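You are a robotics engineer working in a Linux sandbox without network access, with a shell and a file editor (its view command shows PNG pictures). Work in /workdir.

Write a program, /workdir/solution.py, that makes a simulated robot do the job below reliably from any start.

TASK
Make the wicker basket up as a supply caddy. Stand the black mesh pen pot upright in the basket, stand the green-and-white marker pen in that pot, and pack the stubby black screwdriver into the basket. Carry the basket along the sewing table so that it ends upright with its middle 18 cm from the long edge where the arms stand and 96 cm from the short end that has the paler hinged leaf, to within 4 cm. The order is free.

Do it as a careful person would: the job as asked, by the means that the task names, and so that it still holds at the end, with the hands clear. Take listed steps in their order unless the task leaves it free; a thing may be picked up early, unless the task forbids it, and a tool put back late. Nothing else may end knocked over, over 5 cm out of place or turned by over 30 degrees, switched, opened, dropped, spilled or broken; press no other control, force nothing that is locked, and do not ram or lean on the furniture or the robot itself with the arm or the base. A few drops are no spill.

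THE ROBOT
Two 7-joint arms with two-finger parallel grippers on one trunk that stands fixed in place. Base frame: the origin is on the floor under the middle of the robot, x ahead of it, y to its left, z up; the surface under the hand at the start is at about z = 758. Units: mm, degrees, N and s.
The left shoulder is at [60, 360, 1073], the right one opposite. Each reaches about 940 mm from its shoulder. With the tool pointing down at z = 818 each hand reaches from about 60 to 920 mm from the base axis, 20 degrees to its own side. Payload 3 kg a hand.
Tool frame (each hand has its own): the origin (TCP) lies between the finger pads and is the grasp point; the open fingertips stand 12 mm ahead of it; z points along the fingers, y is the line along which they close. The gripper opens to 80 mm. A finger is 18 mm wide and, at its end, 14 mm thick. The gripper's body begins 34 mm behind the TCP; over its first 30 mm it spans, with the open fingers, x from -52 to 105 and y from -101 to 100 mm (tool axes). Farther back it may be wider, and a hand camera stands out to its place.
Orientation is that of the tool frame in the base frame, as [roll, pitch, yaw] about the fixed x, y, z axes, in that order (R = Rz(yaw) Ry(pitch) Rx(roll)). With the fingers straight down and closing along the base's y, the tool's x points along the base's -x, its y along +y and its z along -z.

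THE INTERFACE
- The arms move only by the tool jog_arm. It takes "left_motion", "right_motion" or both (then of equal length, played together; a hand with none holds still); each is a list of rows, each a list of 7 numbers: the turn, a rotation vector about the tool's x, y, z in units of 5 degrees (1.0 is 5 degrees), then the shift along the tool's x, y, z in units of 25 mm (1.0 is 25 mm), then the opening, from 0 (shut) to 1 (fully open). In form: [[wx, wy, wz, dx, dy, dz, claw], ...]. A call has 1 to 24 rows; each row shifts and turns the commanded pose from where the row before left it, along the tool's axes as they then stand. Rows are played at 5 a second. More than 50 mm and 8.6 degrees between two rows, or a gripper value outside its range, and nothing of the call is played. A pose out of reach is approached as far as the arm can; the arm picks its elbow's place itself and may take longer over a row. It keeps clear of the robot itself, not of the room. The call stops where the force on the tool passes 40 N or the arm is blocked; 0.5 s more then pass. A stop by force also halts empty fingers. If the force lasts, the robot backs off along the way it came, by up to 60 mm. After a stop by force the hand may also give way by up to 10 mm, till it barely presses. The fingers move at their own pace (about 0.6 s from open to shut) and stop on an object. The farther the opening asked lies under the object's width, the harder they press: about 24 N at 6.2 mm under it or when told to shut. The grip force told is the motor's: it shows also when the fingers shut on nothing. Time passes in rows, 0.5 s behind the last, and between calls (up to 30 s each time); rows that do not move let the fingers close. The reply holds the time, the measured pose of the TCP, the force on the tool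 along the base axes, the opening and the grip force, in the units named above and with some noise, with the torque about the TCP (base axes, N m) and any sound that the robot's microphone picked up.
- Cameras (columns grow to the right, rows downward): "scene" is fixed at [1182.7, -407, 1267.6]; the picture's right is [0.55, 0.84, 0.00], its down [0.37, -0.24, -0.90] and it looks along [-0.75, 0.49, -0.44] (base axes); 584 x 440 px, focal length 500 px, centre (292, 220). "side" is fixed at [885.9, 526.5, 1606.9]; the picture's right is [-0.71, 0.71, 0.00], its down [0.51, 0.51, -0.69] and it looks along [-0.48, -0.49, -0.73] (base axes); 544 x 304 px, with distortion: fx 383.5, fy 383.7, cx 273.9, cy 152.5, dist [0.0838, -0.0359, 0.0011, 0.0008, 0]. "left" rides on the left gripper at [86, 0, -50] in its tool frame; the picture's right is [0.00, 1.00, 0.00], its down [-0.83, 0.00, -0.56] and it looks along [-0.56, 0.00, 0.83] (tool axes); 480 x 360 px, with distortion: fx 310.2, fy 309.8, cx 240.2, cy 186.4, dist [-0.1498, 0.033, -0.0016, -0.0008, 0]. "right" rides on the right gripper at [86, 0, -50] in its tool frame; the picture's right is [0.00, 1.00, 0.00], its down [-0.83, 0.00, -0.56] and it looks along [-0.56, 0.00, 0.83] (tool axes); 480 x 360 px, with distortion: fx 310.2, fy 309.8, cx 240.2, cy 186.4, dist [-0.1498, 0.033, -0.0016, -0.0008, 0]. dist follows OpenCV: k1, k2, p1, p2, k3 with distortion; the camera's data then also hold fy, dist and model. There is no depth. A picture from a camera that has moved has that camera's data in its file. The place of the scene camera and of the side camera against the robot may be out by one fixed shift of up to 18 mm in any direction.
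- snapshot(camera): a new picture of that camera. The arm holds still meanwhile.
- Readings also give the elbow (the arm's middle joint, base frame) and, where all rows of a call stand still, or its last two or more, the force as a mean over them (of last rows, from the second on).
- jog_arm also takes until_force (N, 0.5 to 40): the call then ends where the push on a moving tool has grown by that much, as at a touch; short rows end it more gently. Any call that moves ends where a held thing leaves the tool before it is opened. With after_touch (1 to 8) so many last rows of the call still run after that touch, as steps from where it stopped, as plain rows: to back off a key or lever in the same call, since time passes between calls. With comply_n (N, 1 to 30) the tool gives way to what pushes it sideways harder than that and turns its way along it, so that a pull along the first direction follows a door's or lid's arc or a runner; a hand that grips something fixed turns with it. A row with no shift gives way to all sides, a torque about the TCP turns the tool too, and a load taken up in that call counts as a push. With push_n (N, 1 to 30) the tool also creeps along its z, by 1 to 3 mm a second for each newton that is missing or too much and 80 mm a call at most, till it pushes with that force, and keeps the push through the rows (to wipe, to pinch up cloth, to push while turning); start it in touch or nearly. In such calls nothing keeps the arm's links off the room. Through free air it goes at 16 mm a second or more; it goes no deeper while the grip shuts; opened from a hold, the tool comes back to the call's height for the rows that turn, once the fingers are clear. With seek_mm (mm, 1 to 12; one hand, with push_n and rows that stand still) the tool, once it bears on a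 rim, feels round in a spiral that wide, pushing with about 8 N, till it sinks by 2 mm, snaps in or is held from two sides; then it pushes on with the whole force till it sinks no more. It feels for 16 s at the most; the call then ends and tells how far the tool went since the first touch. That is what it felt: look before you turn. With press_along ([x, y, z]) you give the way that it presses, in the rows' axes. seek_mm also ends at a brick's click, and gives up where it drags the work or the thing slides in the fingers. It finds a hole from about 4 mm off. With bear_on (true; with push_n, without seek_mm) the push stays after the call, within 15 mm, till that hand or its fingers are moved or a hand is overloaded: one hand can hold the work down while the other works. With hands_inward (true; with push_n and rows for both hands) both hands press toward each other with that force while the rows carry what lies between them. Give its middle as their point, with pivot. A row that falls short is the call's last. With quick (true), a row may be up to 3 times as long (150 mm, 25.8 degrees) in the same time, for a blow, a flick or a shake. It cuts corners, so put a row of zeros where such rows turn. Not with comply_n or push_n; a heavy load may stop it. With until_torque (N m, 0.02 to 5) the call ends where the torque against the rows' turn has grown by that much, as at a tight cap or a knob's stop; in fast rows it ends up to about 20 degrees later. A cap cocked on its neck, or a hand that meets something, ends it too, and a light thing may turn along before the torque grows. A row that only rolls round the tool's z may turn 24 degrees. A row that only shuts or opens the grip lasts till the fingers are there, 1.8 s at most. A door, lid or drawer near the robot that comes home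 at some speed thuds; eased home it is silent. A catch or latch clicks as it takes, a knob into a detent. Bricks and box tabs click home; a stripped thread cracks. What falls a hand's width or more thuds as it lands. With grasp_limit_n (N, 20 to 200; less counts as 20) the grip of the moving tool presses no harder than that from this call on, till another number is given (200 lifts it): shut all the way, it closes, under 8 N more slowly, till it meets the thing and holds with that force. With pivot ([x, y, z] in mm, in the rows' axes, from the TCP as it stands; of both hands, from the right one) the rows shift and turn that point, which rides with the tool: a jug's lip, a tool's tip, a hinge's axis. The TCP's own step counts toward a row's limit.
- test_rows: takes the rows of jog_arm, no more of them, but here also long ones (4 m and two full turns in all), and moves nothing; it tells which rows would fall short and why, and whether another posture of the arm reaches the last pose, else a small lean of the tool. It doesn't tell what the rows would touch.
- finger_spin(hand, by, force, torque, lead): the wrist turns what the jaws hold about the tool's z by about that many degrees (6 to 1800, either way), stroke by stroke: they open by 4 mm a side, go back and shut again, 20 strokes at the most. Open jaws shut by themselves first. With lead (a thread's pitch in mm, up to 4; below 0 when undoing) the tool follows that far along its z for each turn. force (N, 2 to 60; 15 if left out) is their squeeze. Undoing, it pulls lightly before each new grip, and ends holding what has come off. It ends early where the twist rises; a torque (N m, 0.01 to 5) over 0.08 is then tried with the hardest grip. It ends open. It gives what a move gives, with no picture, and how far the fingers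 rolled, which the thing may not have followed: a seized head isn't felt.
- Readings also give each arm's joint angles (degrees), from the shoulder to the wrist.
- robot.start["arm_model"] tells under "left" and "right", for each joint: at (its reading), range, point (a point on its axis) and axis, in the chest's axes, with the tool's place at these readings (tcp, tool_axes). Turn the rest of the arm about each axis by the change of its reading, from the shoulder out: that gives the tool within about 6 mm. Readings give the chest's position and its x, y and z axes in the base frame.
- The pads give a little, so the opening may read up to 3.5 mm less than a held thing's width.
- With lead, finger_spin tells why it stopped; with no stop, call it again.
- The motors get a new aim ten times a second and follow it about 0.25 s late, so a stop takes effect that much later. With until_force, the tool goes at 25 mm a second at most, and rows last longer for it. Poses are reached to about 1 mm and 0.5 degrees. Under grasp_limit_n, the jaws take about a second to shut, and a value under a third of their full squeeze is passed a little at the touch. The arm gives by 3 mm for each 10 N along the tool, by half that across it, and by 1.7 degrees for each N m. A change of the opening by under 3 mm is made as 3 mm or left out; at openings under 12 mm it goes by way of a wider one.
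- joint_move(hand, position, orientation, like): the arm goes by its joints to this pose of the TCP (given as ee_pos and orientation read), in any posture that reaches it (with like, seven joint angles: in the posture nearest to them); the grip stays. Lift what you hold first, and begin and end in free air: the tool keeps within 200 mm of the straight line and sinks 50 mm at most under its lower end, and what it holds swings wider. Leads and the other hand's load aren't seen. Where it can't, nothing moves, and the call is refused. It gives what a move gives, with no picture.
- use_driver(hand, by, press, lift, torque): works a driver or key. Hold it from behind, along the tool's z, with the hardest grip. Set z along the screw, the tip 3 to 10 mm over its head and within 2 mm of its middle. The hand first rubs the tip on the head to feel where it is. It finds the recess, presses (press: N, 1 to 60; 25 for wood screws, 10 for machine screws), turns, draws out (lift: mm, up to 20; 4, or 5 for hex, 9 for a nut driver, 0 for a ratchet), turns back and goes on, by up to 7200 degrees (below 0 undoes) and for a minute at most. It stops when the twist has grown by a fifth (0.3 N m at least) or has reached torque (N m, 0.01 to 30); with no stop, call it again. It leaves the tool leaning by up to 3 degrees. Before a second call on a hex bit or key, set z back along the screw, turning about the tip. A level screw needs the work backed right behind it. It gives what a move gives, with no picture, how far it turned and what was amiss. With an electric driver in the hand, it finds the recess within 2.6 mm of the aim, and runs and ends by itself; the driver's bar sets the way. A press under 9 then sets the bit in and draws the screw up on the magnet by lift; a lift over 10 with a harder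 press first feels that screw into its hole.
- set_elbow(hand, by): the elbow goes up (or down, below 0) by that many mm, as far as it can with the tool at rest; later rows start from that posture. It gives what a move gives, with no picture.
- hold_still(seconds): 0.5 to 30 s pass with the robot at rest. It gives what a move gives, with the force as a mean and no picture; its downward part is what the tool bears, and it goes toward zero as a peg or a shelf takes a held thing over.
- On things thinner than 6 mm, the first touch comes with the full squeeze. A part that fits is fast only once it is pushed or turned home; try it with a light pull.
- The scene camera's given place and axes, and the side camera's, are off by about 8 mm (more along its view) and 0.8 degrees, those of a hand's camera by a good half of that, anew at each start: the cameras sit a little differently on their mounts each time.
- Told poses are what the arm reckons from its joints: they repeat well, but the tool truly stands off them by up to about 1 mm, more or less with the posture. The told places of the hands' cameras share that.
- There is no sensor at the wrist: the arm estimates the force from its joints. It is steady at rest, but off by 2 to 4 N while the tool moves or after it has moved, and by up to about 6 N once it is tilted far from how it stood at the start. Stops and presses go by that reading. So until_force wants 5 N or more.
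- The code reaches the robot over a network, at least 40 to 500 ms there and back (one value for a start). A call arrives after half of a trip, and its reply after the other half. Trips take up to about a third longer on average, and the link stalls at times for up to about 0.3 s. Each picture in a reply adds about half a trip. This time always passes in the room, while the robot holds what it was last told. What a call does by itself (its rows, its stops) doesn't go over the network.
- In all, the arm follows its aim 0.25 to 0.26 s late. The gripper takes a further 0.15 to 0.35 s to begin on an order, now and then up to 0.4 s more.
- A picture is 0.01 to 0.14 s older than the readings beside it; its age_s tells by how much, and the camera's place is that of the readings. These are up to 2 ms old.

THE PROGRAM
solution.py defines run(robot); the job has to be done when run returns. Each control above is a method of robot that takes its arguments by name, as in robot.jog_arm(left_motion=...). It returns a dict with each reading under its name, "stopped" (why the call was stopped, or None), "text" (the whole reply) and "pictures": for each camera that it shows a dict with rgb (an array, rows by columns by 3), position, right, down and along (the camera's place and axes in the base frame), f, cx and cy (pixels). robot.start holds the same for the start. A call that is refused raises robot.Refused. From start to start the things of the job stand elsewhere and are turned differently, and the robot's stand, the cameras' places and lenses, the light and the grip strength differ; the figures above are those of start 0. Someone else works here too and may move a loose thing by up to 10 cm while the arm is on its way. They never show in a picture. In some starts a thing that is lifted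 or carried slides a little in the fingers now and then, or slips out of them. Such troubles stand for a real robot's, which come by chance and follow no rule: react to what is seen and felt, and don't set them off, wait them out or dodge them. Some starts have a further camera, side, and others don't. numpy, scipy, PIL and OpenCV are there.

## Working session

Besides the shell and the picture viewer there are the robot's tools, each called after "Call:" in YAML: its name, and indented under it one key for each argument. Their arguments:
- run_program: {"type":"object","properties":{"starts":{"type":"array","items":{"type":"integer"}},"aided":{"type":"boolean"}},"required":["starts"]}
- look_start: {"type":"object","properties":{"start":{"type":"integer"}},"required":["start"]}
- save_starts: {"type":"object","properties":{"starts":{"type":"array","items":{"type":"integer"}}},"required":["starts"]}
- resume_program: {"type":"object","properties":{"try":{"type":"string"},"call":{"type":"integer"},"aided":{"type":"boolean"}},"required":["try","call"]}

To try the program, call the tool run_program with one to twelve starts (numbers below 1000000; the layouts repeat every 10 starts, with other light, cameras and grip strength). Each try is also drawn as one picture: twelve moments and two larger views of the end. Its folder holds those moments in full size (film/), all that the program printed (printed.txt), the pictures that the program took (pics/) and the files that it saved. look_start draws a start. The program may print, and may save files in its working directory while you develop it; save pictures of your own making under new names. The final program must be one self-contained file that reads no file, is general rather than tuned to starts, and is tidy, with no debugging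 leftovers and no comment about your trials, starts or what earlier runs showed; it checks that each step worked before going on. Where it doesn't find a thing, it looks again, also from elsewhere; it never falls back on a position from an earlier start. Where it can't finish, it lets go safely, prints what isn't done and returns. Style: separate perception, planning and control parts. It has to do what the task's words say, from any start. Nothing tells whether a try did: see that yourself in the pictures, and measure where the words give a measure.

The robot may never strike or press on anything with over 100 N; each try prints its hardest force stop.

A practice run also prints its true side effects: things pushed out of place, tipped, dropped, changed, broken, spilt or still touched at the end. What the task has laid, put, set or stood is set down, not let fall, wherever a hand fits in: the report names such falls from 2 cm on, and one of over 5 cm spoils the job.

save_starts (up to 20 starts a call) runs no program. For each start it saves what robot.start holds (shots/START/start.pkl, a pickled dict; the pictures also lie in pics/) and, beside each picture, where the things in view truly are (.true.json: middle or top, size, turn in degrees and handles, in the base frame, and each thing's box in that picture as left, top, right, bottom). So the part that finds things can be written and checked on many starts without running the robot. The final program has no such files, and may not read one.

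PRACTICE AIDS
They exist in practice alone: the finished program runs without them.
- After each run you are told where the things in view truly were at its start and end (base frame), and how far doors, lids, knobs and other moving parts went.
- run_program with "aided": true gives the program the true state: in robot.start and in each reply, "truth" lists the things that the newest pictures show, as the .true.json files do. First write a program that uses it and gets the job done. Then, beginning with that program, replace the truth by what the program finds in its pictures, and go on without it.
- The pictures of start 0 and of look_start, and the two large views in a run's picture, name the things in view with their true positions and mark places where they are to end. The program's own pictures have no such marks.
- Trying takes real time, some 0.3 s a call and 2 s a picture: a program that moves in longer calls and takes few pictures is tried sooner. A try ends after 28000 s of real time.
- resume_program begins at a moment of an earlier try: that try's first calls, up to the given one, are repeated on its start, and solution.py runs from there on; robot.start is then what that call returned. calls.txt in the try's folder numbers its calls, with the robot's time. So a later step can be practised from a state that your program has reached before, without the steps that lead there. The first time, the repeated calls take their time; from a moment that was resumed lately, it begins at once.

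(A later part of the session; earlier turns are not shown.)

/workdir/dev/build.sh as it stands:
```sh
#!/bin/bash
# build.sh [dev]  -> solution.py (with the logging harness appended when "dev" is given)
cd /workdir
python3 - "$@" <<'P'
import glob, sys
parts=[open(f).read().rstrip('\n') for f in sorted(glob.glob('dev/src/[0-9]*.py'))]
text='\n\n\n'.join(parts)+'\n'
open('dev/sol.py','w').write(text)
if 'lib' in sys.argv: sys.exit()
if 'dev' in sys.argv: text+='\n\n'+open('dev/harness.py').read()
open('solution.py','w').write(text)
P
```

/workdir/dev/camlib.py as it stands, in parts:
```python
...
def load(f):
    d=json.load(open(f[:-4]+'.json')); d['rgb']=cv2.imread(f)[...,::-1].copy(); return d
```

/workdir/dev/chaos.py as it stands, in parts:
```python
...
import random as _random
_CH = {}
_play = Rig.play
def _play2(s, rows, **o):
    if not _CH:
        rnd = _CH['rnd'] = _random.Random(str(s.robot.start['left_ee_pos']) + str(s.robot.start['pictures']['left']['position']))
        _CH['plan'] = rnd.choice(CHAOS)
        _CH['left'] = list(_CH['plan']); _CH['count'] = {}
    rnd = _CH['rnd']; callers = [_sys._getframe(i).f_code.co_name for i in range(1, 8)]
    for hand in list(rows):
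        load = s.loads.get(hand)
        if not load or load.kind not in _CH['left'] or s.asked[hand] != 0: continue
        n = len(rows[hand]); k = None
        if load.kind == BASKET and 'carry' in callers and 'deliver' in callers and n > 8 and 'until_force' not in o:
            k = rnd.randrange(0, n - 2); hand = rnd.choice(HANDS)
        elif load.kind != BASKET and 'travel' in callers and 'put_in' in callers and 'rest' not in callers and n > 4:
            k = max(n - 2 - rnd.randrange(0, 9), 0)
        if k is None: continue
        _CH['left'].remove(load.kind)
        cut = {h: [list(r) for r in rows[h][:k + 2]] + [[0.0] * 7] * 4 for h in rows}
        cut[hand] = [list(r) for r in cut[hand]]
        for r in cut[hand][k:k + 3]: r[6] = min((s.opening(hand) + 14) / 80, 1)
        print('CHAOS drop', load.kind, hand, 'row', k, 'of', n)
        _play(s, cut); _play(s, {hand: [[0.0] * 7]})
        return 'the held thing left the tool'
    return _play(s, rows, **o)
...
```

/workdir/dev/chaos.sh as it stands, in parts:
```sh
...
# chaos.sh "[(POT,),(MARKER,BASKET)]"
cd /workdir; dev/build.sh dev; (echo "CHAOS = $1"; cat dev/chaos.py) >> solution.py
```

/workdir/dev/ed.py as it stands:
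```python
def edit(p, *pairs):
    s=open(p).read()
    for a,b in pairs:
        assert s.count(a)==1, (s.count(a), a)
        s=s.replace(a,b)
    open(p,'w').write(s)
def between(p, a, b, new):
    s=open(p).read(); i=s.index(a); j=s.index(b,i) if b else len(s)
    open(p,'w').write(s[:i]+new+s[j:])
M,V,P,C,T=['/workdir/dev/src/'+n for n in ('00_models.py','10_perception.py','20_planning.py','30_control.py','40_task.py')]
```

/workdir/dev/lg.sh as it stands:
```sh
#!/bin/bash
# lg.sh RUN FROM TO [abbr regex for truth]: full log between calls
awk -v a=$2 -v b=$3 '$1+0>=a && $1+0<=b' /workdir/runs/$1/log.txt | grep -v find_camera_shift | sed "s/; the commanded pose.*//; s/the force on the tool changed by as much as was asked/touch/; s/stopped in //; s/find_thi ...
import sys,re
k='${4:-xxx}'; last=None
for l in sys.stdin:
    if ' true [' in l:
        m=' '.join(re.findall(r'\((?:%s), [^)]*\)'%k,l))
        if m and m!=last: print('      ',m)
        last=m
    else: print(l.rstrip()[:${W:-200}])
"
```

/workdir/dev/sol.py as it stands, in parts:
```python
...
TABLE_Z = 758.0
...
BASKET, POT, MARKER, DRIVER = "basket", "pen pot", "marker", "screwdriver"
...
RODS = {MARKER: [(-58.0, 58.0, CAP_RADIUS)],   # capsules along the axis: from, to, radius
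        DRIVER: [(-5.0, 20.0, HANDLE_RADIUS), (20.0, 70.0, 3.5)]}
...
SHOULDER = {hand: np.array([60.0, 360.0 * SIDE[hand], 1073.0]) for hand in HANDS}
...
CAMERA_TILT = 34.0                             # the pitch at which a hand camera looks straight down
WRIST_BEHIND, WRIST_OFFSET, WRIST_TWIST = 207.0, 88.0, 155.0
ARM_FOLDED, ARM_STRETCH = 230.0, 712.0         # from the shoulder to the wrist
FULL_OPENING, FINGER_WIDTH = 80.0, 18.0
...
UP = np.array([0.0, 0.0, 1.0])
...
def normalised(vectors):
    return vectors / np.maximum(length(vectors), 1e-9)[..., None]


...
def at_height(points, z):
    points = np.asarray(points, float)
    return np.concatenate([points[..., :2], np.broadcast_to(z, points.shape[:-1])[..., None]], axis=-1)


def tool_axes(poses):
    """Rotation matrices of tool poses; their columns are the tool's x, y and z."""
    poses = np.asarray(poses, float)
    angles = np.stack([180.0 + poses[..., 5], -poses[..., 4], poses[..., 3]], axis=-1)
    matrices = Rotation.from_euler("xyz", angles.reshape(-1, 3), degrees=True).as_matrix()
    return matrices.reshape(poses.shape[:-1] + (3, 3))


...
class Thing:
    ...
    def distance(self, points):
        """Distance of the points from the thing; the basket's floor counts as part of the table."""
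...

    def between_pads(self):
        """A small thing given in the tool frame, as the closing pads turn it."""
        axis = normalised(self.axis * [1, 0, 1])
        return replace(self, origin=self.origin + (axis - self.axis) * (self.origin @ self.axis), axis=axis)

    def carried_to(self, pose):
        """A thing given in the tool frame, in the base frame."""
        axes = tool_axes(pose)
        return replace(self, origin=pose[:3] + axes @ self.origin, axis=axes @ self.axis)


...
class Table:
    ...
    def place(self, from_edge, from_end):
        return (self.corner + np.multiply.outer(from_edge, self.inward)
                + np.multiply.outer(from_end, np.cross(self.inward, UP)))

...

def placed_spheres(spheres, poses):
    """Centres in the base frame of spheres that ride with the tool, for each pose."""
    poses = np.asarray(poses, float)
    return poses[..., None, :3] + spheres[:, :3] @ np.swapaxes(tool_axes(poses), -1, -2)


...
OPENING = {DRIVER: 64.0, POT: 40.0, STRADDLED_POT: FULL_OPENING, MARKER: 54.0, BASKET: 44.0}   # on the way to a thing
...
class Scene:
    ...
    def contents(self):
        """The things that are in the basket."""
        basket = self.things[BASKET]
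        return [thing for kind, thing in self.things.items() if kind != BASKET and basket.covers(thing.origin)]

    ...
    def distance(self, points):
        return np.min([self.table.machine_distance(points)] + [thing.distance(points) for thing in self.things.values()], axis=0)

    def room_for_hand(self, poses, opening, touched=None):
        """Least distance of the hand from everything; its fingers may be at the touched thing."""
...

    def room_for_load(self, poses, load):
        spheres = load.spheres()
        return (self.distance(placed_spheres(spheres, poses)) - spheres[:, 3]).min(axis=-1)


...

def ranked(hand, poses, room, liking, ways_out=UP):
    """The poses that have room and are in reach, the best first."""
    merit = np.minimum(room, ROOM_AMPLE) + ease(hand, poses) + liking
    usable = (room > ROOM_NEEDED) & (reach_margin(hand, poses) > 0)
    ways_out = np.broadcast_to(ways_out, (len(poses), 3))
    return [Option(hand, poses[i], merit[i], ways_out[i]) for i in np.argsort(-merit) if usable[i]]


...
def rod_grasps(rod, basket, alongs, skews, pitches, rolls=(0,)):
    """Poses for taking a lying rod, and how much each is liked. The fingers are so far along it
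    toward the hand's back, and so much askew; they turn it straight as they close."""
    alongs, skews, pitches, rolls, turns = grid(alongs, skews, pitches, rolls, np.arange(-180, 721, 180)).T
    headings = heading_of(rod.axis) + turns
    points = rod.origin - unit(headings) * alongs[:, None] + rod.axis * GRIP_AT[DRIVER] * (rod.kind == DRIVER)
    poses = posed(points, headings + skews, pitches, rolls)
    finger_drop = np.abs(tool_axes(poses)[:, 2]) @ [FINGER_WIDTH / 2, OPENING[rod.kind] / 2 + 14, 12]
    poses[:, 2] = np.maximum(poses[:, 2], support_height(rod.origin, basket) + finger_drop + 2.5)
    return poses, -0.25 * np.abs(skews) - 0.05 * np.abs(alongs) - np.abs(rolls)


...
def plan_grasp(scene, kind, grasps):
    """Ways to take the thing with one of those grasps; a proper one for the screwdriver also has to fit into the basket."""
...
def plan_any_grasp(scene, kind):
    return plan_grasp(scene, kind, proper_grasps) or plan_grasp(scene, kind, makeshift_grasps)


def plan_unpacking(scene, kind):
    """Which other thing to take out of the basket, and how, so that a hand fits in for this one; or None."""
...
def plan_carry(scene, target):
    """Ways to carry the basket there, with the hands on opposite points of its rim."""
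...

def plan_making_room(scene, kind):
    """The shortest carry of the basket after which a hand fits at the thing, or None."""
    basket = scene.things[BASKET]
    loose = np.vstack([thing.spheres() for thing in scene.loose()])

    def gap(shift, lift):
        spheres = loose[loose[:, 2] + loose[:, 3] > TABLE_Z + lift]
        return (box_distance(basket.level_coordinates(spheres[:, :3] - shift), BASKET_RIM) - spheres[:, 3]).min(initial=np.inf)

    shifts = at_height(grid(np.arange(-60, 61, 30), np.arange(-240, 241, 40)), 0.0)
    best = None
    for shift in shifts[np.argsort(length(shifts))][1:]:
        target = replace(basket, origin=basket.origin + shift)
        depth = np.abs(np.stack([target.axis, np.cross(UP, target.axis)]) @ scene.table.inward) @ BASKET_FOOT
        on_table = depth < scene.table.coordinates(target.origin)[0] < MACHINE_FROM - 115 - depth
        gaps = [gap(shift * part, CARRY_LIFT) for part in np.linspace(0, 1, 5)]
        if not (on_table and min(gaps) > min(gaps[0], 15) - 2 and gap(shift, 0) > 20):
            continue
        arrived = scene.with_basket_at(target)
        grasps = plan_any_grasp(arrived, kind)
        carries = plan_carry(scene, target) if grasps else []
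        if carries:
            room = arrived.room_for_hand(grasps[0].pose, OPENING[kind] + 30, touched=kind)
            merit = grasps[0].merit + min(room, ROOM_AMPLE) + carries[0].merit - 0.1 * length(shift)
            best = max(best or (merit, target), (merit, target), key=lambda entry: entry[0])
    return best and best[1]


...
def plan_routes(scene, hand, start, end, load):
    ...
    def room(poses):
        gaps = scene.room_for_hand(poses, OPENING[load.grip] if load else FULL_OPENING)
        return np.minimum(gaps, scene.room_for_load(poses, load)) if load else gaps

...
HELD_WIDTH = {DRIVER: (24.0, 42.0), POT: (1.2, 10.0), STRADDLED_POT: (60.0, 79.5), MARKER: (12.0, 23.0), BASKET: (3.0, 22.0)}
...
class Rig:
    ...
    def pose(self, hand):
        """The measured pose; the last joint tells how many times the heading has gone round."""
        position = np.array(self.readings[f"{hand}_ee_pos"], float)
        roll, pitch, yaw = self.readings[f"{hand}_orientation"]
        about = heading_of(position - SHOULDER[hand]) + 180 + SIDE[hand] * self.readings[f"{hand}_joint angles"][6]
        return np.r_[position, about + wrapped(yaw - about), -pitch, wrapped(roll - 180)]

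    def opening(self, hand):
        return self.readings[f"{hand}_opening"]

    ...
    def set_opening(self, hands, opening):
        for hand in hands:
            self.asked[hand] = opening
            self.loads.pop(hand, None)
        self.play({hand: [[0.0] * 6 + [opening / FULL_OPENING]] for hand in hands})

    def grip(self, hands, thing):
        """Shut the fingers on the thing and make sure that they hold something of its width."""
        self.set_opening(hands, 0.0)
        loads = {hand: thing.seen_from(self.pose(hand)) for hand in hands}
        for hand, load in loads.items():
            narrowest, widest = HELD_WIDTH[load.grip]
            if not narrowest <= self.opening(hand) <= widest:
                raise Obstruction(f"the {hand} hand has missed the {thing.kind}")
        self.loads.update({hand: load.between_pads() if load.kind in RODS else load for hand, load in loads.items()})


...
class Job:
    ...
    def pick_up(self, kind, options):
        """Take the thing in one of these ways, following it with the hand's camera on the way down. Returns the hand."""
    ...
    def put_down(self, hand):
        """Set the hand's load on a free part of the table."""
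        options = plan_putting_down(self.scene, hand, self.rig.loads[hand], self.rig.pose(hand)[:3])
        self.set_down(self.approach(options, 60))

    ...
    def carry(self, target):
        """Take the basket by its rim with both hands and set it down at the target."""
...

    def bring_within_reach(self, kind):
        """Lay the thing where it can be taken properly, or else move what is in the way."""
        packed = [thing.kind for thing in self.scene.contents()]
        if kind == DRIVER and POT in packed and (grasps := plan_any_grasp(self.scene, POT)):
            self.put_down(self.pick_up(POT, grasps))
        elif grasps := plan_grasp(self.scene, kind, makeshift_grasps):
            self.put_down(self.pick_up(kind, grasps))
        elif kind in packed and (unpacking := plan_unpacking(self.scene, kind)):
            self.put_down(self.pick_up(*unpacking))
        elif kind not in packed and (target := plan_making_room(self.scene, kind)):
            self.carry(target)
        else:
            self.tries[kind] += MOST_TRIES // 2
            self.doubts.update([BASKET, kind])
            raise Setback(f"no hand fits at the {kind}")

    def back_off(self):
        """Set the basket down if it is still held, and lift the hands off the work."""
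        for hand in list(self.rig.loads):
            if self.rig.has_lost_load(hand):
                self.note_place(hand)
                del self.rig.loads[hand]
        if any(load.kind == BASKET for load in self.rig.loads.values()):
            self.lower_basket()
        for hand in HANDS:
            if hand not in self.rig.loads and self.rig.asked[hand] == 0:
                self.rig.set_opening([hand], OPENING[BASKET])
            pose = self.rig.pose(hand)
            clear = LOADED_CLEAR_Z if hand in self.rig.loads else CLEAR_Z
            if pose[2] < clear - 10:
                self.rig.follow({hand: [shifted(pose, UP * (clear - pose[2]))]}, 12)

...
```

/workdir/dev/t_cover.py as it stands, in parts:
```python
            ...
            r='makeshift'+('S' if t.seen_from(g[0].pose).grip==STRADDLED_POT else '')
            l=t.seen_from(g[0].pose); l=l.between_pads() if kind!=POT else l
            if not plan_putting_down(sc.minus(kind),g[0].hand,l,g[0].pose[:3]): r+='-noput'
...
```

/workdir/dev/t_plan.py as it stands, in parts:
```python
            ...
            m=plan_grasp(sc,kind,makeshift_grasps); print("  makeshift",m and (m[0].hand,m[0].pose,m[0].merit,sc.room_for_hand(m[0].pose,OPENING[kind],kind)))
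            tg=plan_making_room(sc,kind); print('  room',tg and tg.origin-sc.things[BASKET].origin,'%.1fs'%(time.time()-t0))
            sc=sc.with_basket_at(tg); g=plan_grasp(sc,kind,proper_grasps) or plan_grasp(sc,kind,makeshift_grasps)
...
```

```bash
cd /workdir; W=190 dev/lg.sh 019_start34 6 62 'scr|bas' | head -100
```

```text
 6 19.6 v5 basket score 0.92 at [660.4 52. 758. ] hd 90 el 0 ERR [0.4 2. ] -0 (tilt 0) 0.2s
 6 19.6 >> bring_within_reach screwdriver
 6 19.6 >> pick_up screwdriver
 8 24.5 jog right 15 [751.4, -188.0, 899.7] [-180.0, 14.9, -125.7] F [0.2, 1.8, -0.5] o 80.0 q7 -44.5
       (bas, [660. 50. 808.], -90.0, 0) (scr, [ 741. -185. 774.], 19.0, 0)
 9 25.7 jog right 1 [751.4, -188.0, 899.7] [-180.0, 14.9, -125.6] F [-0.1, 1.7, -0.2] o 64.0 q7 -44.5
 10 25.7 v6 screwdriver score 0.80 at [ 747. -184.3 774. ] hd 17 el 0 ERR [6. 0.7 0. ] -2 (tilt 0) 0.1s
 11 30.2 jog right 16 uf [749.6, -183.9, 825.0] [-180.0, 14.9, -124.1] F [-1.3, 0.1, 0.0] o 64.0 q7 -46.1
 12 30.2 v7 screwdriver score 0.51 at [ 747.5 -186.3 774. ] hd 18 el 0 ERR [ 6.5 -1.3 0. ] -2 (tilt 0) 0.3s
 13 33.9 jog right 11 uf [750.7, -185.9, 775.1] [180.0, 14.9, -123.6] F [-1.2, 0.7, -0.3] o 64.0 q7 -47.2
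 14 35.7 jog right 1 [750.4, -185.8, 775.1] [180.0, 14.9, -123.6] F [-0.3, 0.1, -0.8] o 49.0 q7 -47.1
       (bas, [660. 50. 808.], -90.0, 0) (scr, [ 746. -187. 774.], 22.0, 2)
 14 35.7 PRINT Setback: the right hand has missed the screwdriver.
 15 36.5 jog right 1 [750.4, -185.8, 775.1] [180.0, 14.9, -123.6] F [-0.1, 0.2, -0.8] o 49.0 q7 -47.1
 16 39.1 jog right 10 [749.8, -186.6, 892.5] [180.0, 14.9, -123.7] F [0.6, -0.1, -1.9] o 49.0 q7 -46.2
       (bas, [660. 50. 808.], -90.0, 0) (scr, [ 746. -188. 892.], 22.0, 2)
 16 39.1 >> review
 16 39.1 >> locate basket
 16 39.1 >> look_at [660.4 52. 758. ]
 18 43.3 jog right 15 [629.3, 81.1, 1095.2] [-179.7, -26.2, -45.1] F [1.2, 0.2, 0.9] o 80.0 q7 -79.0
       (bas, [660. 50. 808.], -90.0, 0) (scr, [892. -94. 774.], -145.0, 166)
 18 43.3 SOUND heard thud
 19 43.3 v8 basket score 0.93 at [660.4 52.7 758. ] hd 90 el 0 ERR [0.4 2.7] -0 (tilt 0) 0.2s
 19 43.3 v8 screwdriver score 0.00 at [ 0. 0. 774.] hd 0 el 0 ERR [-892. 94. 0.] -35 (tilt 166) 0.0s
 19 43.3 >> locate screwdriver
 19 43.3 >> look_at [ 747.5 -186.3 758. ]
 21 46.3 jog right 10 [717.2, -154.8, 974.2] [-179.8, -25.8, -45.0] F [0.2, -1.6, 0.9] o 80.0 q7 -88.0
 22 46.3 v9 screwdriver score 0.89 at [892.5 -88.8 774. ] hd -142 el 0 ERR [0.5 5.2 0. ] 2 (tilt 166) 0.2s
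 22 46.3 >> bring_within_reach screwdriver
 22 46.3 >> pick_up screwdriver
 24 50.0 jog right 11 [889.4, -90.2, 900.7] [179.7, -40.1, 11.8] F [0.7, 2.5, -0.4] o 80.0 q7 -142.6
 25 51.2 jog right 1 [889.4, -90.2, 900.6] [179.7, -40.1, 11.8] F [0.3, 2.5, -0.5] o 64.0 q7 -142.5
 26 51.2 v10 screwdriver score 0.89 at [890. -92.8 774. ] hd -144 el 0 ERR [-2. 1.2 0. ] 1 (tilt 166) 0.2s
 27 55.3 jog right 16 uf [887.2, -94.8, 826.2] [-179.9, -39.9, 10.3] F [-1.0, 1.5, -0.7] o 64.0 q7 -138.6
 28 55.3 v11 screwdriver score 0.73 at [890. -94.8 774. ] hd -146 el 0 ERR [-2. -0.8 0. ] -1 (tilt 166) 0.2s
 29 57.2 jog right 11 uf [891.5, -95.5, 825.7] [-179.5, -41.0, 7.7] F [-0.3, 1.0, -1.4] o 64.0 q7 -134.8 STOP row 6 (right hand): the arm was blocked (forearm on something outside)
       (bas, [662. 51. 808.], -90.0, 0) (scr, [892. -94. 774.], -145.0, 166)
 29 57.2 PRINT Setback: a move was stopped: row 6 (right hand): the arm was blocked (forearm on something outside)
 30 59.0 jog right 6 [891.7, -95.9, 889.8] [-179.7, -40.6, 7.9] F [-0.5, 1.3, -1.0] o 64.0 q7 -137.2
 30 59.0 >> review
 30 59.0 >> locate basket
 30 59.0 >> look_at [660.4 52.7 758. ]
 32 63.2 jog right 13 [619.5, 52.9, 1096.3] [179.9, -25.8, -0.2] F [0.6, -0.1, 0.7] o 80.0 q7 -120.1
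 33 63.2 v12 basket score 0.94 at [660.1 53.5 758. ] hd 90 el 0 ERR [-1.9 2.5] 0 (tilt 0) 0.1s
 33 63.2 v12 screwdriver score 0.29 at [ 827. -135.3 774. ] hd 42 el 0 ERR [-65. -41.3 0. ] 7 (tilt 166) 0.1s
 33 63.2 >> locate screwdriver
 33 63.2 >> look_at [890. -94.8 758. ]
 35 66.5 jog right 10 [819.4, -75.0, 966.7] [-179.6, -34.2, -15.0] F [1.0, 0.2, -0.1] o 80.0 q7 -110.5
 36 66.5 v13 screwdriver score 0.92 at [892. -92.3 774. ] hd -146 el 0 ERR [-0. 1.7 0. ] -1 (tilt 166) 0.2s
 36 66.5 >> bring_within_reach screwdriver
 36 66.5 >> pick_up screwdriver
 38 68.9 jog right 6 [889.1, -94.6, 908.4] [-168.1, -27.7, 7.8] F [-0.1, 1.7, -0.1] o 80.0 q7 -162.4
 39 69.9 jog right 1 [889.1, -94.3, 908.7] [-168.1, -27.7, 7.8] F [-0.2, 1.9, 0.3] o 64.0 q7 -162.3
 40 69.9 v14 screwdriver score 0.89 at [889. -94.3 774. ] hd -144 el 0 ERR [-3. -0.3 0. ] 1 (tilt 166) 0.2s
 41 74.0 jog right 16 uf [887.1, -95.2, 834.5] [-167.9, -28.3, 10.3] F [-0.9, -0.3, -0.3] o 64.0 q7 -166.7
 42 74.0 v15 screwdriver score 0.94 at [887.5 -95.3 774. ] hd -142 el 0 ERR [-4.5 -1.3 0. ] 2 (tilt 166) 0.2s
 43 77.3 jog right 11 uf [885.3, -97.4, 783.7] [-168.3, -28.0, 11.5] F [0.0, 0.5, -1.1] o 64.0 q7 -170.0
 44 79.0 jog right 1 [885.3, -97.5, 783.7] [-168.3, -28.0, 11.5] F [-0.2, 0.7, -1.8] o 38.0 q7 -170.0
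       (bas, [662. 51. 808.], -90.0, 0) (scr, [892. -93. 774.], -145.0, 166)
 45 80.6 jog right 5 uf [885.0, -96.6, 808.7] [-168.0, -27.6, 11.3] F [-0.2, 0.7, -1.6] o 38.0 q7 -169.0
       (bas, [662. 51. 808.], -90.0, 0) (scr, [891. -93. 799.], -145.0, 167)
 46 82.2 jog right 5 [884.8, -97.3, 908.6] [-167.8, -28.0, 11.5] F [0.6, 0.4, -2.1] o 38.0 q7 -167.3
       (bas, [662. 51. 808.], -90.0, 0) (scr, [891. -93. 899.], -145.0, 166)
 46 82.2 >> put_down right
 48 88.0 jog right 24 [658.7, -510.6, 853.8] [-177.9, -31.5, -145.3] F [0.8, -3.3, 1.8] o 38.0 q7 -34.2
       (bas, [662. 51. 808.], -90.0, 0) (scr, [ 652. -514. 845.], 56.0, 163)
 49 89.8 jog right 6 [608.7, -601.2, 842.1] [-180.0, -32.2, -179.9] F [0.3, -2.7, 0.1] o 34.0 q7 -20.5
       (bas, [662. 51. 808.], -90.0, 0) (scr, [ 598. -601. 833.], 9.0, 162)
 49 89.8 >> set_down [ 607.6 -600.5 783.6 180. 32.3 0. ]
 50 91.4 jog right 5 uf [607.5, -601.2, 818.4] [-180.0, -32.3, -179.8] F [-0.5, -4.0, 0.2] o 34.0 q7 -20.3
       (bas, [662. 51. 808.], -90.0, 0) (scr, [ 597. -601. 809.], 9.0, 162)
 51 95.1 jog right 19 uf [607.7, -601.0, 783.4] [180.0, -32.3, 179.7] F [-0.4, -3.7, 2.1] o 34.0 q7 -19.6 STOP row 16 (right hand): touch
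       (bas, [662. 51. 808.], -90.0, 0) (scr, [ 597. -600. 774.], 9.0, 162)
 52 96.3 jog right 1 [607.7, -601.0, 783.4] [180.0, -32.3, 179.7] F [0.1, -3.6, 2.0] o 52.0 q7 -19.6
       (bas, [662. 51. 808.], -90.0, 0) (scr, [ 597. -603. 774.], 11.0, 154)
 53 98.7 jog right 9 uf [607.6, -601.0, 828.7] [180.0, -32.2, 179.7] F [0.3, -2.3, 0.7] o 52.0 q7 -20.0
 54 100.1 jog right 3 [606.8, -601.0, 908.2] [180.0, -32.2, 179.7] F [-0.4, -1.9, 1.0] o 52.0 q7 -20.8
 54 100.1 >> review
 54 100.1 >> locate screwdriver
 54 100.1 >> look_at [ 604. -599.2 758. ]
 56 102.2 jog right 5 [649.9, -599.3, 975.3] [179.7, -26.1, -179.8] F [-0.2, -2.1, 0.5] o 80.0 q7 -21.5
 57 102.2 v16 screwdriver score 0.83 at [ 598. -607.2 774. ] hd 12 el 0 ERR [ 1. -4.2 0. ] 1 (tilt 154) 0.3s
 57 102.2 >> put_in screwdriver
 57 102.2 >> watch left
 59 106.4 jog left 15 [617.7, 298.2, 1111.3] [180.0, 9.9, 100.1] F [-0.3, -0.4, 2.2] o 80.0 q7 -80.9
 59 106.4 >> pick_up screwdriver
 61 108.3 jog right 5 [600.8, -605.8, 899.6] [-179.7, -20.2, -168.1] F [1.5, -2.3, 2.0] o 80.0 q7 -30.4
 62 109.3 jog right 1 [600.9, -605.8, 899.5] [-179.7, -20.2, -168.1] F [1.3, -2.1, 1.8] o 64.0 q7 -30.3
```

```bash
cd /workdir/dev; python3 - <<'E'
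from ed import *
between(M,'    def between_pads(self):','    def carried_to(self, pose):','')
edit(M,('''def placed_spheres(spheres, poses):''','''def forearm_points(hand, poses):
    """Where the wrist's middle and the forearm next to it may be at their lowest, for each pose."""
    pointing = tool_axes(poses)[..., 2]
    flange = poses[..., :3] - WRIST_BEHIND * pointing
    outward = at_height(flange - SHOULDER[hand], 0.0)
    wrist = flange - WRIST_OFFSET * normalised(outward - (outward * pointing).sum(axis=-1, keepdims=True) * pointing)
    return np.stack([wrist, wrist + 110 * normalised(SHOULDER[hand] + UP * 100 - wrist)], axis=-2)


def placed_spheres(spheres, poses):'''),
('WRIST_BEHIND, WRIST_OFFSET, WRIST_TWIST = 207.0, 88.0, 155.0','WRIST_BEHIND, WRIST_OFFSET, WRIST_TWIST, FOREARM_RADIUS = 207.0, 88.0, 155.0, 75.0'))
edit(P,('''    def room_for_load(self, poses, load):''','''    def room_for_arm(self, hand, poses):
        points = forearm_points(hand, poses)
        return np.minimum(self.distance(points), points[..., 2] - TABLE_Z).min(axis=-1) - FOREARM_RADIUS

    def room_for_load(self, poses, load):'''),
('''def ranked(hand, poses, room, liking, ways_out=UP):
    """The poses that have room and are in reach, the best first."""
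''','''def ranked(scene, hand, poses, room, liking, ways_out=UP):
    """The poses that have room and are in reach, the best first."""
    room = np.minimum(room, scene.room_for_arm(hand, poses))
'''),
('''        gaps = scene.room_for_hand(poses, OPENING[load.grip] if load else FULL_OPENING)
''','''        gaps = np.minimum(scene.room_for_hand(poses, OPENING[load.grip] if load else FULL_OPENING), scene.room_for_arm(hand, poses))
'''),
('''toward the hand's back, and so much askew; they turn it straight as they close."""''','''toward the hand's back, and so much askew."""'''),
('-0.25 * np.abs(skews)','-0.4 * np.abs(skews)'),
('''def plan_making_room(scene, kind):
    """The shortest carry of the basket after which a hand fits at the thing, or None."""''','''def plan_making_room(scene, kind, grasps):
    """A short carry of the basket after which a hand fits at the thing with one of those grasps, or None."""'''),
('''        grasps = plan_any_grasp(arrived, kind)
        carries = plan_carry(scene, target) if grasps else []
        if carries:
            room = arrived.room_for_hand(grasps[0].pose, OPENING[kind] + 30, touched=kind)
            merit = grasps[0].merit +''','''        options = plan_grasp(arrived, kind, grasps)
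        carries = plan_carry(scene, target) if options else []
        if carries:
            room = arrived.room_for_hand(options[0].pose, OPENING[kind] + 30, touched=kind)
            merit = options[0].merit +'''))
s=open(P).read().replace('ranked(hand, poses','ranked(scene, hand, poses'); open(P,'w').write(s)
edit(C,('''            narrowest, widest = HELD_WIDTH[load.grip]
            if not narrowest <= self.opening(hand) <= widest:''','''            narrowest, widest = HELD_WIDTH[load.grip]
            askew = abs(load.axis[1]) if load.kind in RODS else 0.0
            if not narrowest <= self.opening(hand) <= widest + 35 * askew:'''),
('self.loads.update({hand: load.between_pads() if load.kind in RODS else load for hand, load in loads.items()})','self.loads.update(loads)'))
edit(T,('''                self.rig.set_opening([hand], OPENING[BASKET])
            pose''','''                self.rig.set_opening([hand], min(self.rig.opening(hand) + 30, FULL_OPENING))
            pose'''))
between(T,'    def bring_within_reach(','        else:\n            self.tries[kind] +=','''    def bring_within_reach(self, kind):
        """Move what is in the way of a proper grasp of the thing, or lay the thing itself in a better place."""
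        packed = [thing.kind for thing in self.scene.contents()]
        if kind == DRIVER and POT in packed and (grasps := plan_any_grasp(self.scene, POT)):
            self.put_down(self.pick_up(POT, grasps))
        elif kind in RODS and kind not in packed and (target := plan_making_room(self.scene, kind, proper_grasps)):
            self.carry(target)
        elif grasps := plan_grasp(self.scene, kind, makeshift_grasps):
            self.put_down(self.pick_up(kind, grasps))
        elif kind in packed and (unpacking := plan_unpacking(self.scene, kind)):
            self.put_down(self.pick_up(*unpacking))
        elif kind not in packed and (target := plan_making_room(self.scene, kind, makeshift_grasps)):
            self.carry(target)
''')
edit('t_plan.py',('plan_making_room(sc,kind)','plan_making_room(sc,kind,proper_grasps)'))
edit('t_cover.py',('plan_making_room(sc,kind)','plan_making_room(sc,kind,makeshift_grasps)'),("; l=l.between_pads() if kind!=POT else l",""))
E
./build.sh lib; cd ..;  export OMP_NUM_THREADS=1; python3 dev/t_plan.py 0 1 2 3 4 5 6 7 8 9 | cut -c1-170 & timeout 500 python3 dev/t_cover.py dropped 100; wait
```

```text
== 0 {'bas': (array([660., 100.]), -90), 'pen': (array([518., 365.]), 0), 'mar': (array([ 718., -133.]), 12), 'scr': (array([ 681., -213.]), -87)}
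  screwd right [ 681. -216.  775.  273.   20.    0.] room 19 reach 126 -> [655.  74. 783. 360.  20.   0.] room 15/22 reach 60 at [26. -8.] 0.2s
  pen po left [518. 403. 838. 180.   0.   0.] room 22 reach 115 -> [660. 186. 846. 180.   0.   0.] room 22/18 reach 94 at [-48.   0.] 0.4s
  makeshift ('right', array([ 767., -123.,  772.,  332.,    0.,    0.]), np.float64(-18.398296339119533), np.float64(16.535207261023558))
  room [ 0. 40.  0.] 1.9s
  marker left [ 672. -143.  775.   12.   37.    0.] room 25 reach 57 -> [650. 178. 884.  45. -33.   0.] room 18/10 reach 74 at [-43.  -5.] 2.8s
  carry [('left', array([-154.,    0.]), array([180.,   0.,   8.]), 19), ('right', array([154.,  -0.]), array([180.,   0.,  -8.]), 25)] 19
== 1 {'bas': (array([639.,   8.]), -81), 'pen': (array([546., 476.]), 0), 'mar': (array([ 589., -487.]), -105), 'scr': (array([ 823., -282.]), -66)}
  screwd right [ 824. -285.  775.  294.   20.    0.] room 24 reach 42 -> [630.  33. 783. 369.  20.   0.] room 15/22 reach 48 at [-26.  -8.] 0.2s
  pen po left [546. 514. 838. 180.   0.   0.] room 22 reach 128 -> [648.  -9. 846. 180.   0.   0.] room 28/26 reach 78 at [56. -0.] 0.3s
  marker right [ 601. -442.  775.  255.   37.    0.] room 25 reach 129 -> [635. -40. 884. 330. -33.   0.] room 14/10 reach 71 at [52. -5.] 0.9s
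  carry [('left', array([-155.,   25.]), array([189.,   0.,   8.]), 25), ('right', array([155., -25.]), array([189.,   0.,  -8.]), 17)] 14
== 2 {'bas': (array([644.,  21.]), 3), 'pen': (array([536., 446.]), 0), 'mar': (array([ 535., -372.]), -114), 'scr': (array([ 630., -476.]), -159)}
  screwd right [ 627. -477.  775.  201.   20.    0.] room 24 reach 139 -> [618.  25. 783. 273.  20.   0.] room 15/22 reach 76 at [-26.   8.] 0.1s
  pen po left [536. 484. 838. 180.   0.   0.] room 22 reach 125 -> [719.  57. 846. 150.   0.   0.] room 22/26 reach 74 at [56. -0.] 0.3s
  marker right [ 554. -329.  775.  246.   37.    0.] room 25 reach 149 -> [701.  24. 888. 210. -45.   0.] room 26/20 reach 109 at [59.  1.] 0.8s
  carry [('left', array([-70., 104.]), array([183.,   0.,   8.]), 25), ('right', array([  70., -104.]), array([183.,   0.,  -8.]), 18)] 13
== 3 {'bas': (array([660., 116.]), -91), 'pen': (array([668., 373.]), 0), 'mar': (array([ 839., -207.]), -159), 'scr': (array([ 526., -152.]), -25)}
  screwd right [ 529. -153.  775.  335.   20.    0.] room 21 reach 75 -> [655.  90. 783. 359.  20.   0.] room 15/22 reach 62 at [26. -8.] 0.3s
  pen po left [668. 411. 838. 180.   0.   0.] room 22 reach 115 -> [661. 202. 846. 180.   0.   0.] room 22/19 reach 95 at [-48.   0.] 0.3s
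  marker right [ 795. -224.  775.  381.   37.    0.] room 25 reach 7 -> [661. 165. 888. 285. -45.   0.] room 39/20 reach 51 at [-51.  -1.] 0.8s
  carry [('left', array([-155.,   50.]), array([179.,   0.,   8.]), 20), ('right', array([155., -50.]), array([179.,   0.,  -8.]), 25)] 13
== 4 {'bas': (array([660.,  50.]), -90), 'pen': (array([693., 449.]), 0), 'mar': (array([ 658., -384.]), -142), 'scr': (array([ 741., -185.]), 19)}
  makeshift ('right', array([ 744., -184.,  774.,  238.,  -15.,    0.]), np.float64(-17.45151581270528), np.float64(14.961979166785454))
  room [-30.  40.   0.] 4.0s
  screwd right [ 744. -184.  775.  379.   20.    0.] room 21 reach 15 -> [625.  64. 783. 360.  20.   0.] room 15/22 reach 61 at [26. -8.] 4.2s
  pen po left [693. 487. 838. 180.   0.   0.] room 22 reach 121 -> [630. 176. 846. 180.   0.   0.] room 22/18 reach 92 at [-48.   0.] 0.3s
  marker right [ 695. -355.  775.  218.   37.    0.] room 25 reach 44 -> [630. 139. 888. 255. -45.   0.] room 39/20 reach 139 at [-51.   1.] 0.8s
  carry [('left', array([-154.,  -50.]), array([180.,   0.,   8.]), 20), ('right', array([154.,  50.]), array([180.,   0.,  -8.]), 25)] 15
== 5 {'bas': (array([647., 167.]), 88), 'pen': (array([579., 404.]), 0), 'mar': (array([ 596., -359.]), -7), 'scr': (array([ 835., -241.]), 103)}
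  screwd right [ 834. -238.  775.  103.   20.    0.] room 24 reach 1 -> [641. 141. 783. 358.  20.   0.] room 15/22 reach 67 at [-26.   8.] 0.2s
  pen po left [579. 442. 838. 180.   0.   0.] room 22 reach 119 -> [630. 256. 846. 210.   0.   0.] room 22/26 reach 70 at [56. -0.] 0.3s
  marker right [ 643. -365.  775.  173.   37.    0.] room 25 reach 71 -> [650. 224. 888. 240. -45.   0.] room 25/20 reach 80 at [59. -1.] 0.8s
  carry [('left', array([155.,  50.]), array([178.,   0.,   8.]), 19), ('right', array([-155.,  -50.]), array([178.,   0.,  -8.]), 25)] 14
== 6 {'bas': (array([610., 100.]), -90), 'pen': (array([540., 419.]), 0), 'mar': (array([ 509., -167.]), 36), 'scr': (array([ 634., -456.]), 105)}
  screwd right [ 633. -453.  775.  105.   20.    0.] room 24 reach 50 -> [605.  74. 783. 360.  20.   0.] room 15/22 reach 62 at [26. -8.] 0.2s
  pen po left [540. 457. 838. 180.   0.   0.] room 22 reach 121 -> [610. 186. 846. 180.   0.   0.] room 22/18 reach 92 at [-48.   0.] 0.4s
  marker left [ 471. -195.  775.   36.   37.    0.] room 25 reach 87 -> [600. 138. 884.  45. -33.   0.] room 18/10 reach 78 at [-43.  -5.] 1.0s
  carry [('left', array([-154.,    0.]), array([180.,   0.,   8.]), 19), ('right', array([154.,  -0.]), array([180.,   0.,  -8.]), 25)] 19
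== 7 {'bas': (array([590., 130.]), -98), 'pen': (array([539., 602.]), 0), 'mar': (array([ 625., -351.]), 145), 'scr': (array([ 630., -155.]), -112)}
  screwd right [ 629. -158.  775.  248.   20.    0.] room 24 reach 138 -> [581. 105. 783. 352.  20.   0.] room 15/22 reach 74 at [26. -8.] 0.2s
  pen po left [539. 640. 838. 180.   0.   0.] room 22 reach 140 -> [579. 219. 846. 210.   0.   0.] room 22/26 reach 65 at [-56.  -0.] 0.4s
  marker right [ 664. -378.  775.  145.   37.    0.] room 25 reach 69 -> [598. 187. 888. 285. -45.   0.] room 33/20 reach 91 at [-59.  -1.] 0.9s
  carry [('left', array([-155.,   50.]), array([172.,   0.,   8.]), 19), ('right', array([155., -50.]), array([172.,   0.,  -8.]), 25)] 14
== 8 {'bas': (array([660.,   0.]), -90), 'pen': (array([701., 333.]), 0), 'mar': (array([ 592., -372.]), 94), 'scr': (array([ 785., -303.]), 140)}
  screwd right [ 783. -301.  775.  320.   20.    0.] room 20 reach 69 -> [657. -26. 783. 360.  20.   0.] room 14/14 reach 52 at [26. -0.] 0.2s
  pen po left [701. 371. 838. 180.   0.   0.] room 22 reach 111 -> [660.  86. 846. 180.   0.   0.] room 22/18 reach 85 at [-48.   0.] 0.3s
  marker right [ 589. -325.  775.  274.   37.    0.] room 25 reach 123 -> [660.  49. 888. 255. -45.   0.] room 39/20 reach 150 at [-51.   1.] 1.0s
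  carry [('left', array([-154.,  -50.]), array([180.,   0.,   8.]), 20), ('right', array([154.,  50.]), array([180.,   0.,  -8.]), 25)] 15
== 9 {'bas': (array([623.,  16.]), 101), 'pen': (array([542., 422.]), 0), 'mar': (array([ 572., -299.]), -108), 'scr': (array([ 686., -564.]), -152)}
  screwd right [ 683. -565.  775.  208.   20.    0.] room 24 reach 85 -> [633.  -9. 783. 191.  20.   0.] room 15/22 reach 53 at [-26.  -8.] 0.1s
  pen po left [542. 460. 838. 180.   0.   0.] room 22 reach 122 -> [631. 104. 846. 150.   0.   0.] room 22/26 reach 116 at [56. -0.] 0.3s
  marker right [ 557. -344.  775.   72.   37.    0.] room 25 reach 15 -> [613.  72. 888. 255. -45.   0.] room 28/20 reach 154 at [59. -1.] 0.9s
  carry [('left', array([154.,  50.]), array([191.,   0.,   8.]), 19), ('right', array([-154.,  -50.]), array([191.,   0.,  -8.]), 25)] 14
dropped screwdriver {'proper': 75, 'makeshift': 17, 'room': 6, 'none': 2} [(5, [895.0, -54.0], -68), (5, [887.0, -3.0], -37)]
dropped marker {'proper': 90, 'makeshift': 6, 'room': 4} []
dropped pen pot {'makeshift': 48, 'makeshiftS': 45, 'room': 7} []
```

```bash
cd /workdir/dev; cat chaos.sh; python3 - <<'E'
from ed import *
edit('chaos.py',("k = max(n - 2 - rnd.randrange(0, 9), 0)","k = max(n - 2 - rnd.randrange(0, 9), 0) if LATE else rnd.randrange(1, max(n // 2, 2))"),("and 'rest' not in callers","and 'rest' not in callers and 'pick_up' not in callers"),("_CH = {}","_CH = {}\nLATE = False"))
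E
./chaos.sh "[(POT,), (POT, POT)]"
```

```text
#!/bin/bash
# chaos.sh "[(POT,),(MARKER,BASKET)]"
cd /workdir; dev/build.sh dev; (echo "CHAOS = $1"; cat dev/chaos.py) >> solution.py
```

Call:
run_program:
  starts: [33,35,37,38]
  aided: true

```text
start 33: the program ran to its end; ended at 371 s after 195 calls; force stops 0; side effects: none; picture: runs/020_start33/film.png
truly, at the start (base frame, mm): pen pot middle [668.0, 373.0, 807.0], turned 105.0 degrees; basket top [660.0, 116.0, 766.0], turned -91.0 degrees; marker pen middle [839.0, -207.0, 767.0], turned -159.0 degrees; stubby screwdriver middle [550.0, -163.0, 774.0], turned -25.0 degrees; finished-work basket middle [660.0, 116.0, 808.0], turned -91.0 degrees; table front top [660.0, -110.0, 758.0], turned -90.0 degrees
truly, at the end (base frame, mm): pen pot middle [653.0, -149.0, 815.0], turned 53.0 degrees; basket top [655.0, -205.0, 766.0], turned -90.0 degrees; marker pen middle [657.0, -133.0, 836.0], turned 74.0 degrees; stubby screwdriver middle [672.0, -231.0, 782.0], turned 0.0 degrees; finished-work basket middle [655.0, -205.0, 808.0], turned -90.0 degrees; table front top [660.0, -110.0, 758.0], turned -90.0 degrees
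truly, parts that move: foot pressure screw turns from -180 (shut) to 180 (open) degrees: 0 at the start, 0 to 0 on the way, 0 at the end; needle bar slides from -3 (shut) to 29 (open) mm: 7.7 at the start, 7.7 to 7.7 on the way, 7.7 at the end; thread tension dial turns from -120 (shut) to 120 (open) degrees: 0 at the start, 0 to 0 on the way, 0 at the end; stitch length lever turns from 30 (shut) to -28 (open) degrees: 22 at the start, 22 to 22 on the way, 22 at the end; presser foot slides from 0 (shut) to 10 (open) mm: 1 at the start, 1 to 1 on the way, 1 at the end; winder spindle turns from 0 (shut) to 360 (open) degrees: 0 at the start, 0 to 0 on the way, 0 at the end; slide plate slides from 0 (shut) to 52 (open) mm: 0 at the start, 0 to 0 on the way, 0 at the end; table leaf turns from 0 (shut) to 119 (open) degrees: -0 at the start, -0 to -0 on the way, -0 at the end
[44] CHAOS drop pen pot left row 5 of 12
[46] Setback: the pen pot has left the left hand.
[119] Setback: the marker is not where it was.
[195] Done: the caddy is made up and stands at its place.

start 35: the program ran to its end; ended at 344 s after 155 calls; force stops 0; side effects: none; picture: runs/020_start35/film.png
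truly, at the start (base frame, mm): pen pot middle [579.0, 404.0, 807.0], turned 75.0 degrees; basket top [647.0, 167.0, 766.0], turned 88.0 degrees; marker pen middle [596.0, -359.0, 767.0], turned -7.0 degrees; stubby screwdriver middle [829.0, -216.0, 774.0], turned 103.0 degrees; finished-work basket middle [647.0, 167.0, 808.0], turned 88.0 degrees; table front top [660.0, -110.0, 758.0], turned -90.0 degrees
truly, at the end (base frame, mm): pen pot middle [654.0, -164.0, 815.0], turned -18.0 degrees; basket top [654.0, -211.0, 766.0], turned 90.0 degrees; marker pen middle [662.0, -151.0, 836.0], turned 60.0 degrees; stubby screwdriver middle [630.0, -240.0, 782.0], turned -179.0 degrees; finished-work basket middle [654.0, -211.0, 808.0], turned 90.0 degrees; table front top [660.0, -110.0, 758.0], turned -90.0 degrees
truly, parts that move: thread take-up lever slides from -35 (shut) to 12 (open) mm: -0 at the start, -0 to -0 on the way, -0 at the end; foot pressure screw turns from -180 (shut) to 180 (open) degrees: 0 at the start, 0 to 0 on the way, 0 at the end; needle bar slides from -3 (shut) to 29 (open) mm: 7.7 at the start, 7.7 to 7.7 on the way, 7.7 at the end; stitch length lever turns from 30 (shut) to -28 (open) degrees: 22 at the start, 22 to 22 on the way, 22 at the end; hand crank turns from 0 (shut) to 360 (open) degrees: -0 at the start, -0 to -0 on the way, -0 at the end; hand wheel turns from 0 (shut) to 360 (open) degrees: -0 at the start, -0 to -0 on the way, -0 at the end; winder spindle turns from 0 (shut) to 360 (open) degrees: 0 at the start, 0 to 0 on the way, 0 at the end; bobbin winder lever turns from 0 (shut) to 50 (open) degrees: 0 at the start, 0 to 0 on the way, 0 at the end
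[44] CHAOS drop pen pot left row 3 of 12
[46] Setback: the pen pot has left the left hand.
[155] Done: the caddy is made up and stands at its place.

start 37: the program ran to its end; ended at 381 s after 181 calls; force stops 0; side effects: none; picture: runs/020_start37/film.png
truly, at the start (base frame, mm): pen pot middle [539.0, 602.0, 807.0], turned -72.0 degrees; basket top [590.0, 130.0, 766.0], turned -98.0 degrees; marker pen middle [625.0, -351.0, 767.0], turned 145.0 degrees; stubby screwdriver middle [620.0, -179.0, 774.0], turned -112.0 degrees; finished-work basket middle [590.0, 130.0, 808.0], turned -98.0 degrees; table front top [610.0, -60.0, 758.0], turned -90.0 degrees; mobile phone middle [785.0, -315.0, 762.0], turned -86.0 degrees
truly, at the end (base frame, mm): pen pot middle [605.0, -100.0, 815.0], turned -62.0 degrees; basket top [604.0, -157.0, 766.0], turned -90.0 degrees; marker pen middle [613.0, -86.0, 836.0], turned -120.0 degrees; stubby screwdriver middle [623.0, -185.0, 782.0], turned -4.0 degrees; finished-work basket middle [604.0, -157.0, 808.0], turned -90.0 degrees
truly, parts that move: foot pressure screw turns from -180 (shut) to 180 (open) degrees: 0 at the start, 0 to 0 on the way, 0 at the end; thread take-up lever slides from -35 (shut) to 12 (open) mm: -0 at the start, -0 to -0 on the way, -0 at the end; winder spindle turns from 0 (shut) to 360 (open) degrees: 0 at the start, 0 to 0 on the way, 0 at the end; needle bar slides from -3 (shut) to 29 (open) mm: 7.7 at the start, 7.7 to 7.7 on the way, 7.7 at the end; stitch length lever turns from 30 (shut) to -28 (open) degrees: 22 at the start, 22 to 22 on the way, 22 at the end; hand wheel turns from 0 (shut) to 360 (open) degrees: -0 at the start, -0 to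 -0 on the way, -0 at the end; hand crank turns from 0 (shut) to 360 (open) degrees: -0 at the start, -0 to -0 on the way, -0 at the end; bobbin winder lever turns from 0 (shut) to 50 (open) degrees: 0 at the start, 0 to 0 on the way, 0 at the end
[44] CHAOS drop pen pot left row 2 of 20
[46] Setback: the pen pot has left the left hand.
[181] Done: the caddy is made up and stands at its place.

start 38: the program ran to its end; ended at 512 s after 233 calls; force stops 0; side effects: none; picture: runs/020_start38/film.png
truly, at the start (base frame, mm): pen pot middle [701.0, 333.0, 807.0], turned -91.0 degrees; basket top [660.0, 0.0, 766.0], turned -90.0 degrees; marker pen middle [592.0, -372.0, 767.0], turned 94.0 degrees; stubby screwdriver middle [765.0, -286.0, 774.0], turned 140.0 degrees; finished-work basket middle [660.0, 0.0, 808.0], turned -90.0 degrees; table front top [660.0, -160.0, 758.0], turned -90.0 degrees
truly, at the end (base frame, mm): pen pot middle [658.0, -209.0, 815.0], turned 115.0 degrees; basket top [654.0, -264.0, 766.0], turned -91.0 degrees; marker pen middle [668.0, -195.0, 836.0], turned 50.0 degrees; stubby screwdriver middle [636.0, -292.0, 782.0], turned -179.0 degrees; finished-work basket middle [654.0, -264.0, 808.0], turned -91.0 degrees; table front top [660.0, -160.0, 758.0], turned -90.0 degrees
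truly, parts that move: stitch length lever turns from 30 (shut) to -28 (open) degrees: 22 at the start, 22 to 22 on the way, 22 at the end; hand crank turns from 0 (shut) to 360 (open) degrees: -0 at the start, -0 to -0 on the way, -0 at the end; hand wheel turns from 0 (shut) to 360 (open) degrees: -0 at the start, -0 to -0 on the way, -0 at the end; winder spindle turns from 0 (shut) to 360 (open) degrees: 0 at the start, 0 to 0 on the way, 0 at the end; bobbin winder lever turns from 0 (shut) to 50 (open) degrees: 0 at the start, 0 to 0 on the way, 0 at the end; needle bar slides from -3 (shut) to 29 (open) mm: 7.7 at the start, 7.7 to 7.7 on the way, 7.7 at the end; presser foot slides from 0 (shut) to 10 (open) mm: 1 at the start, 1 to 1 on the way, 1 at the end; slide plate slides from 0 (shut) to 52 (open) mm: 0 at the start, 0 to 0 on the way, 0 at the end
[45] CHAOS drop pen pot left row 3 of 14
[47] Setback: the pen pot has left the left hand.
[118] CHAOS drop pen pot left row 4 of 15
[120] Setback: the pen pot has left the left hand.
[233] Done: the caddy is made up and stands at its place.
```

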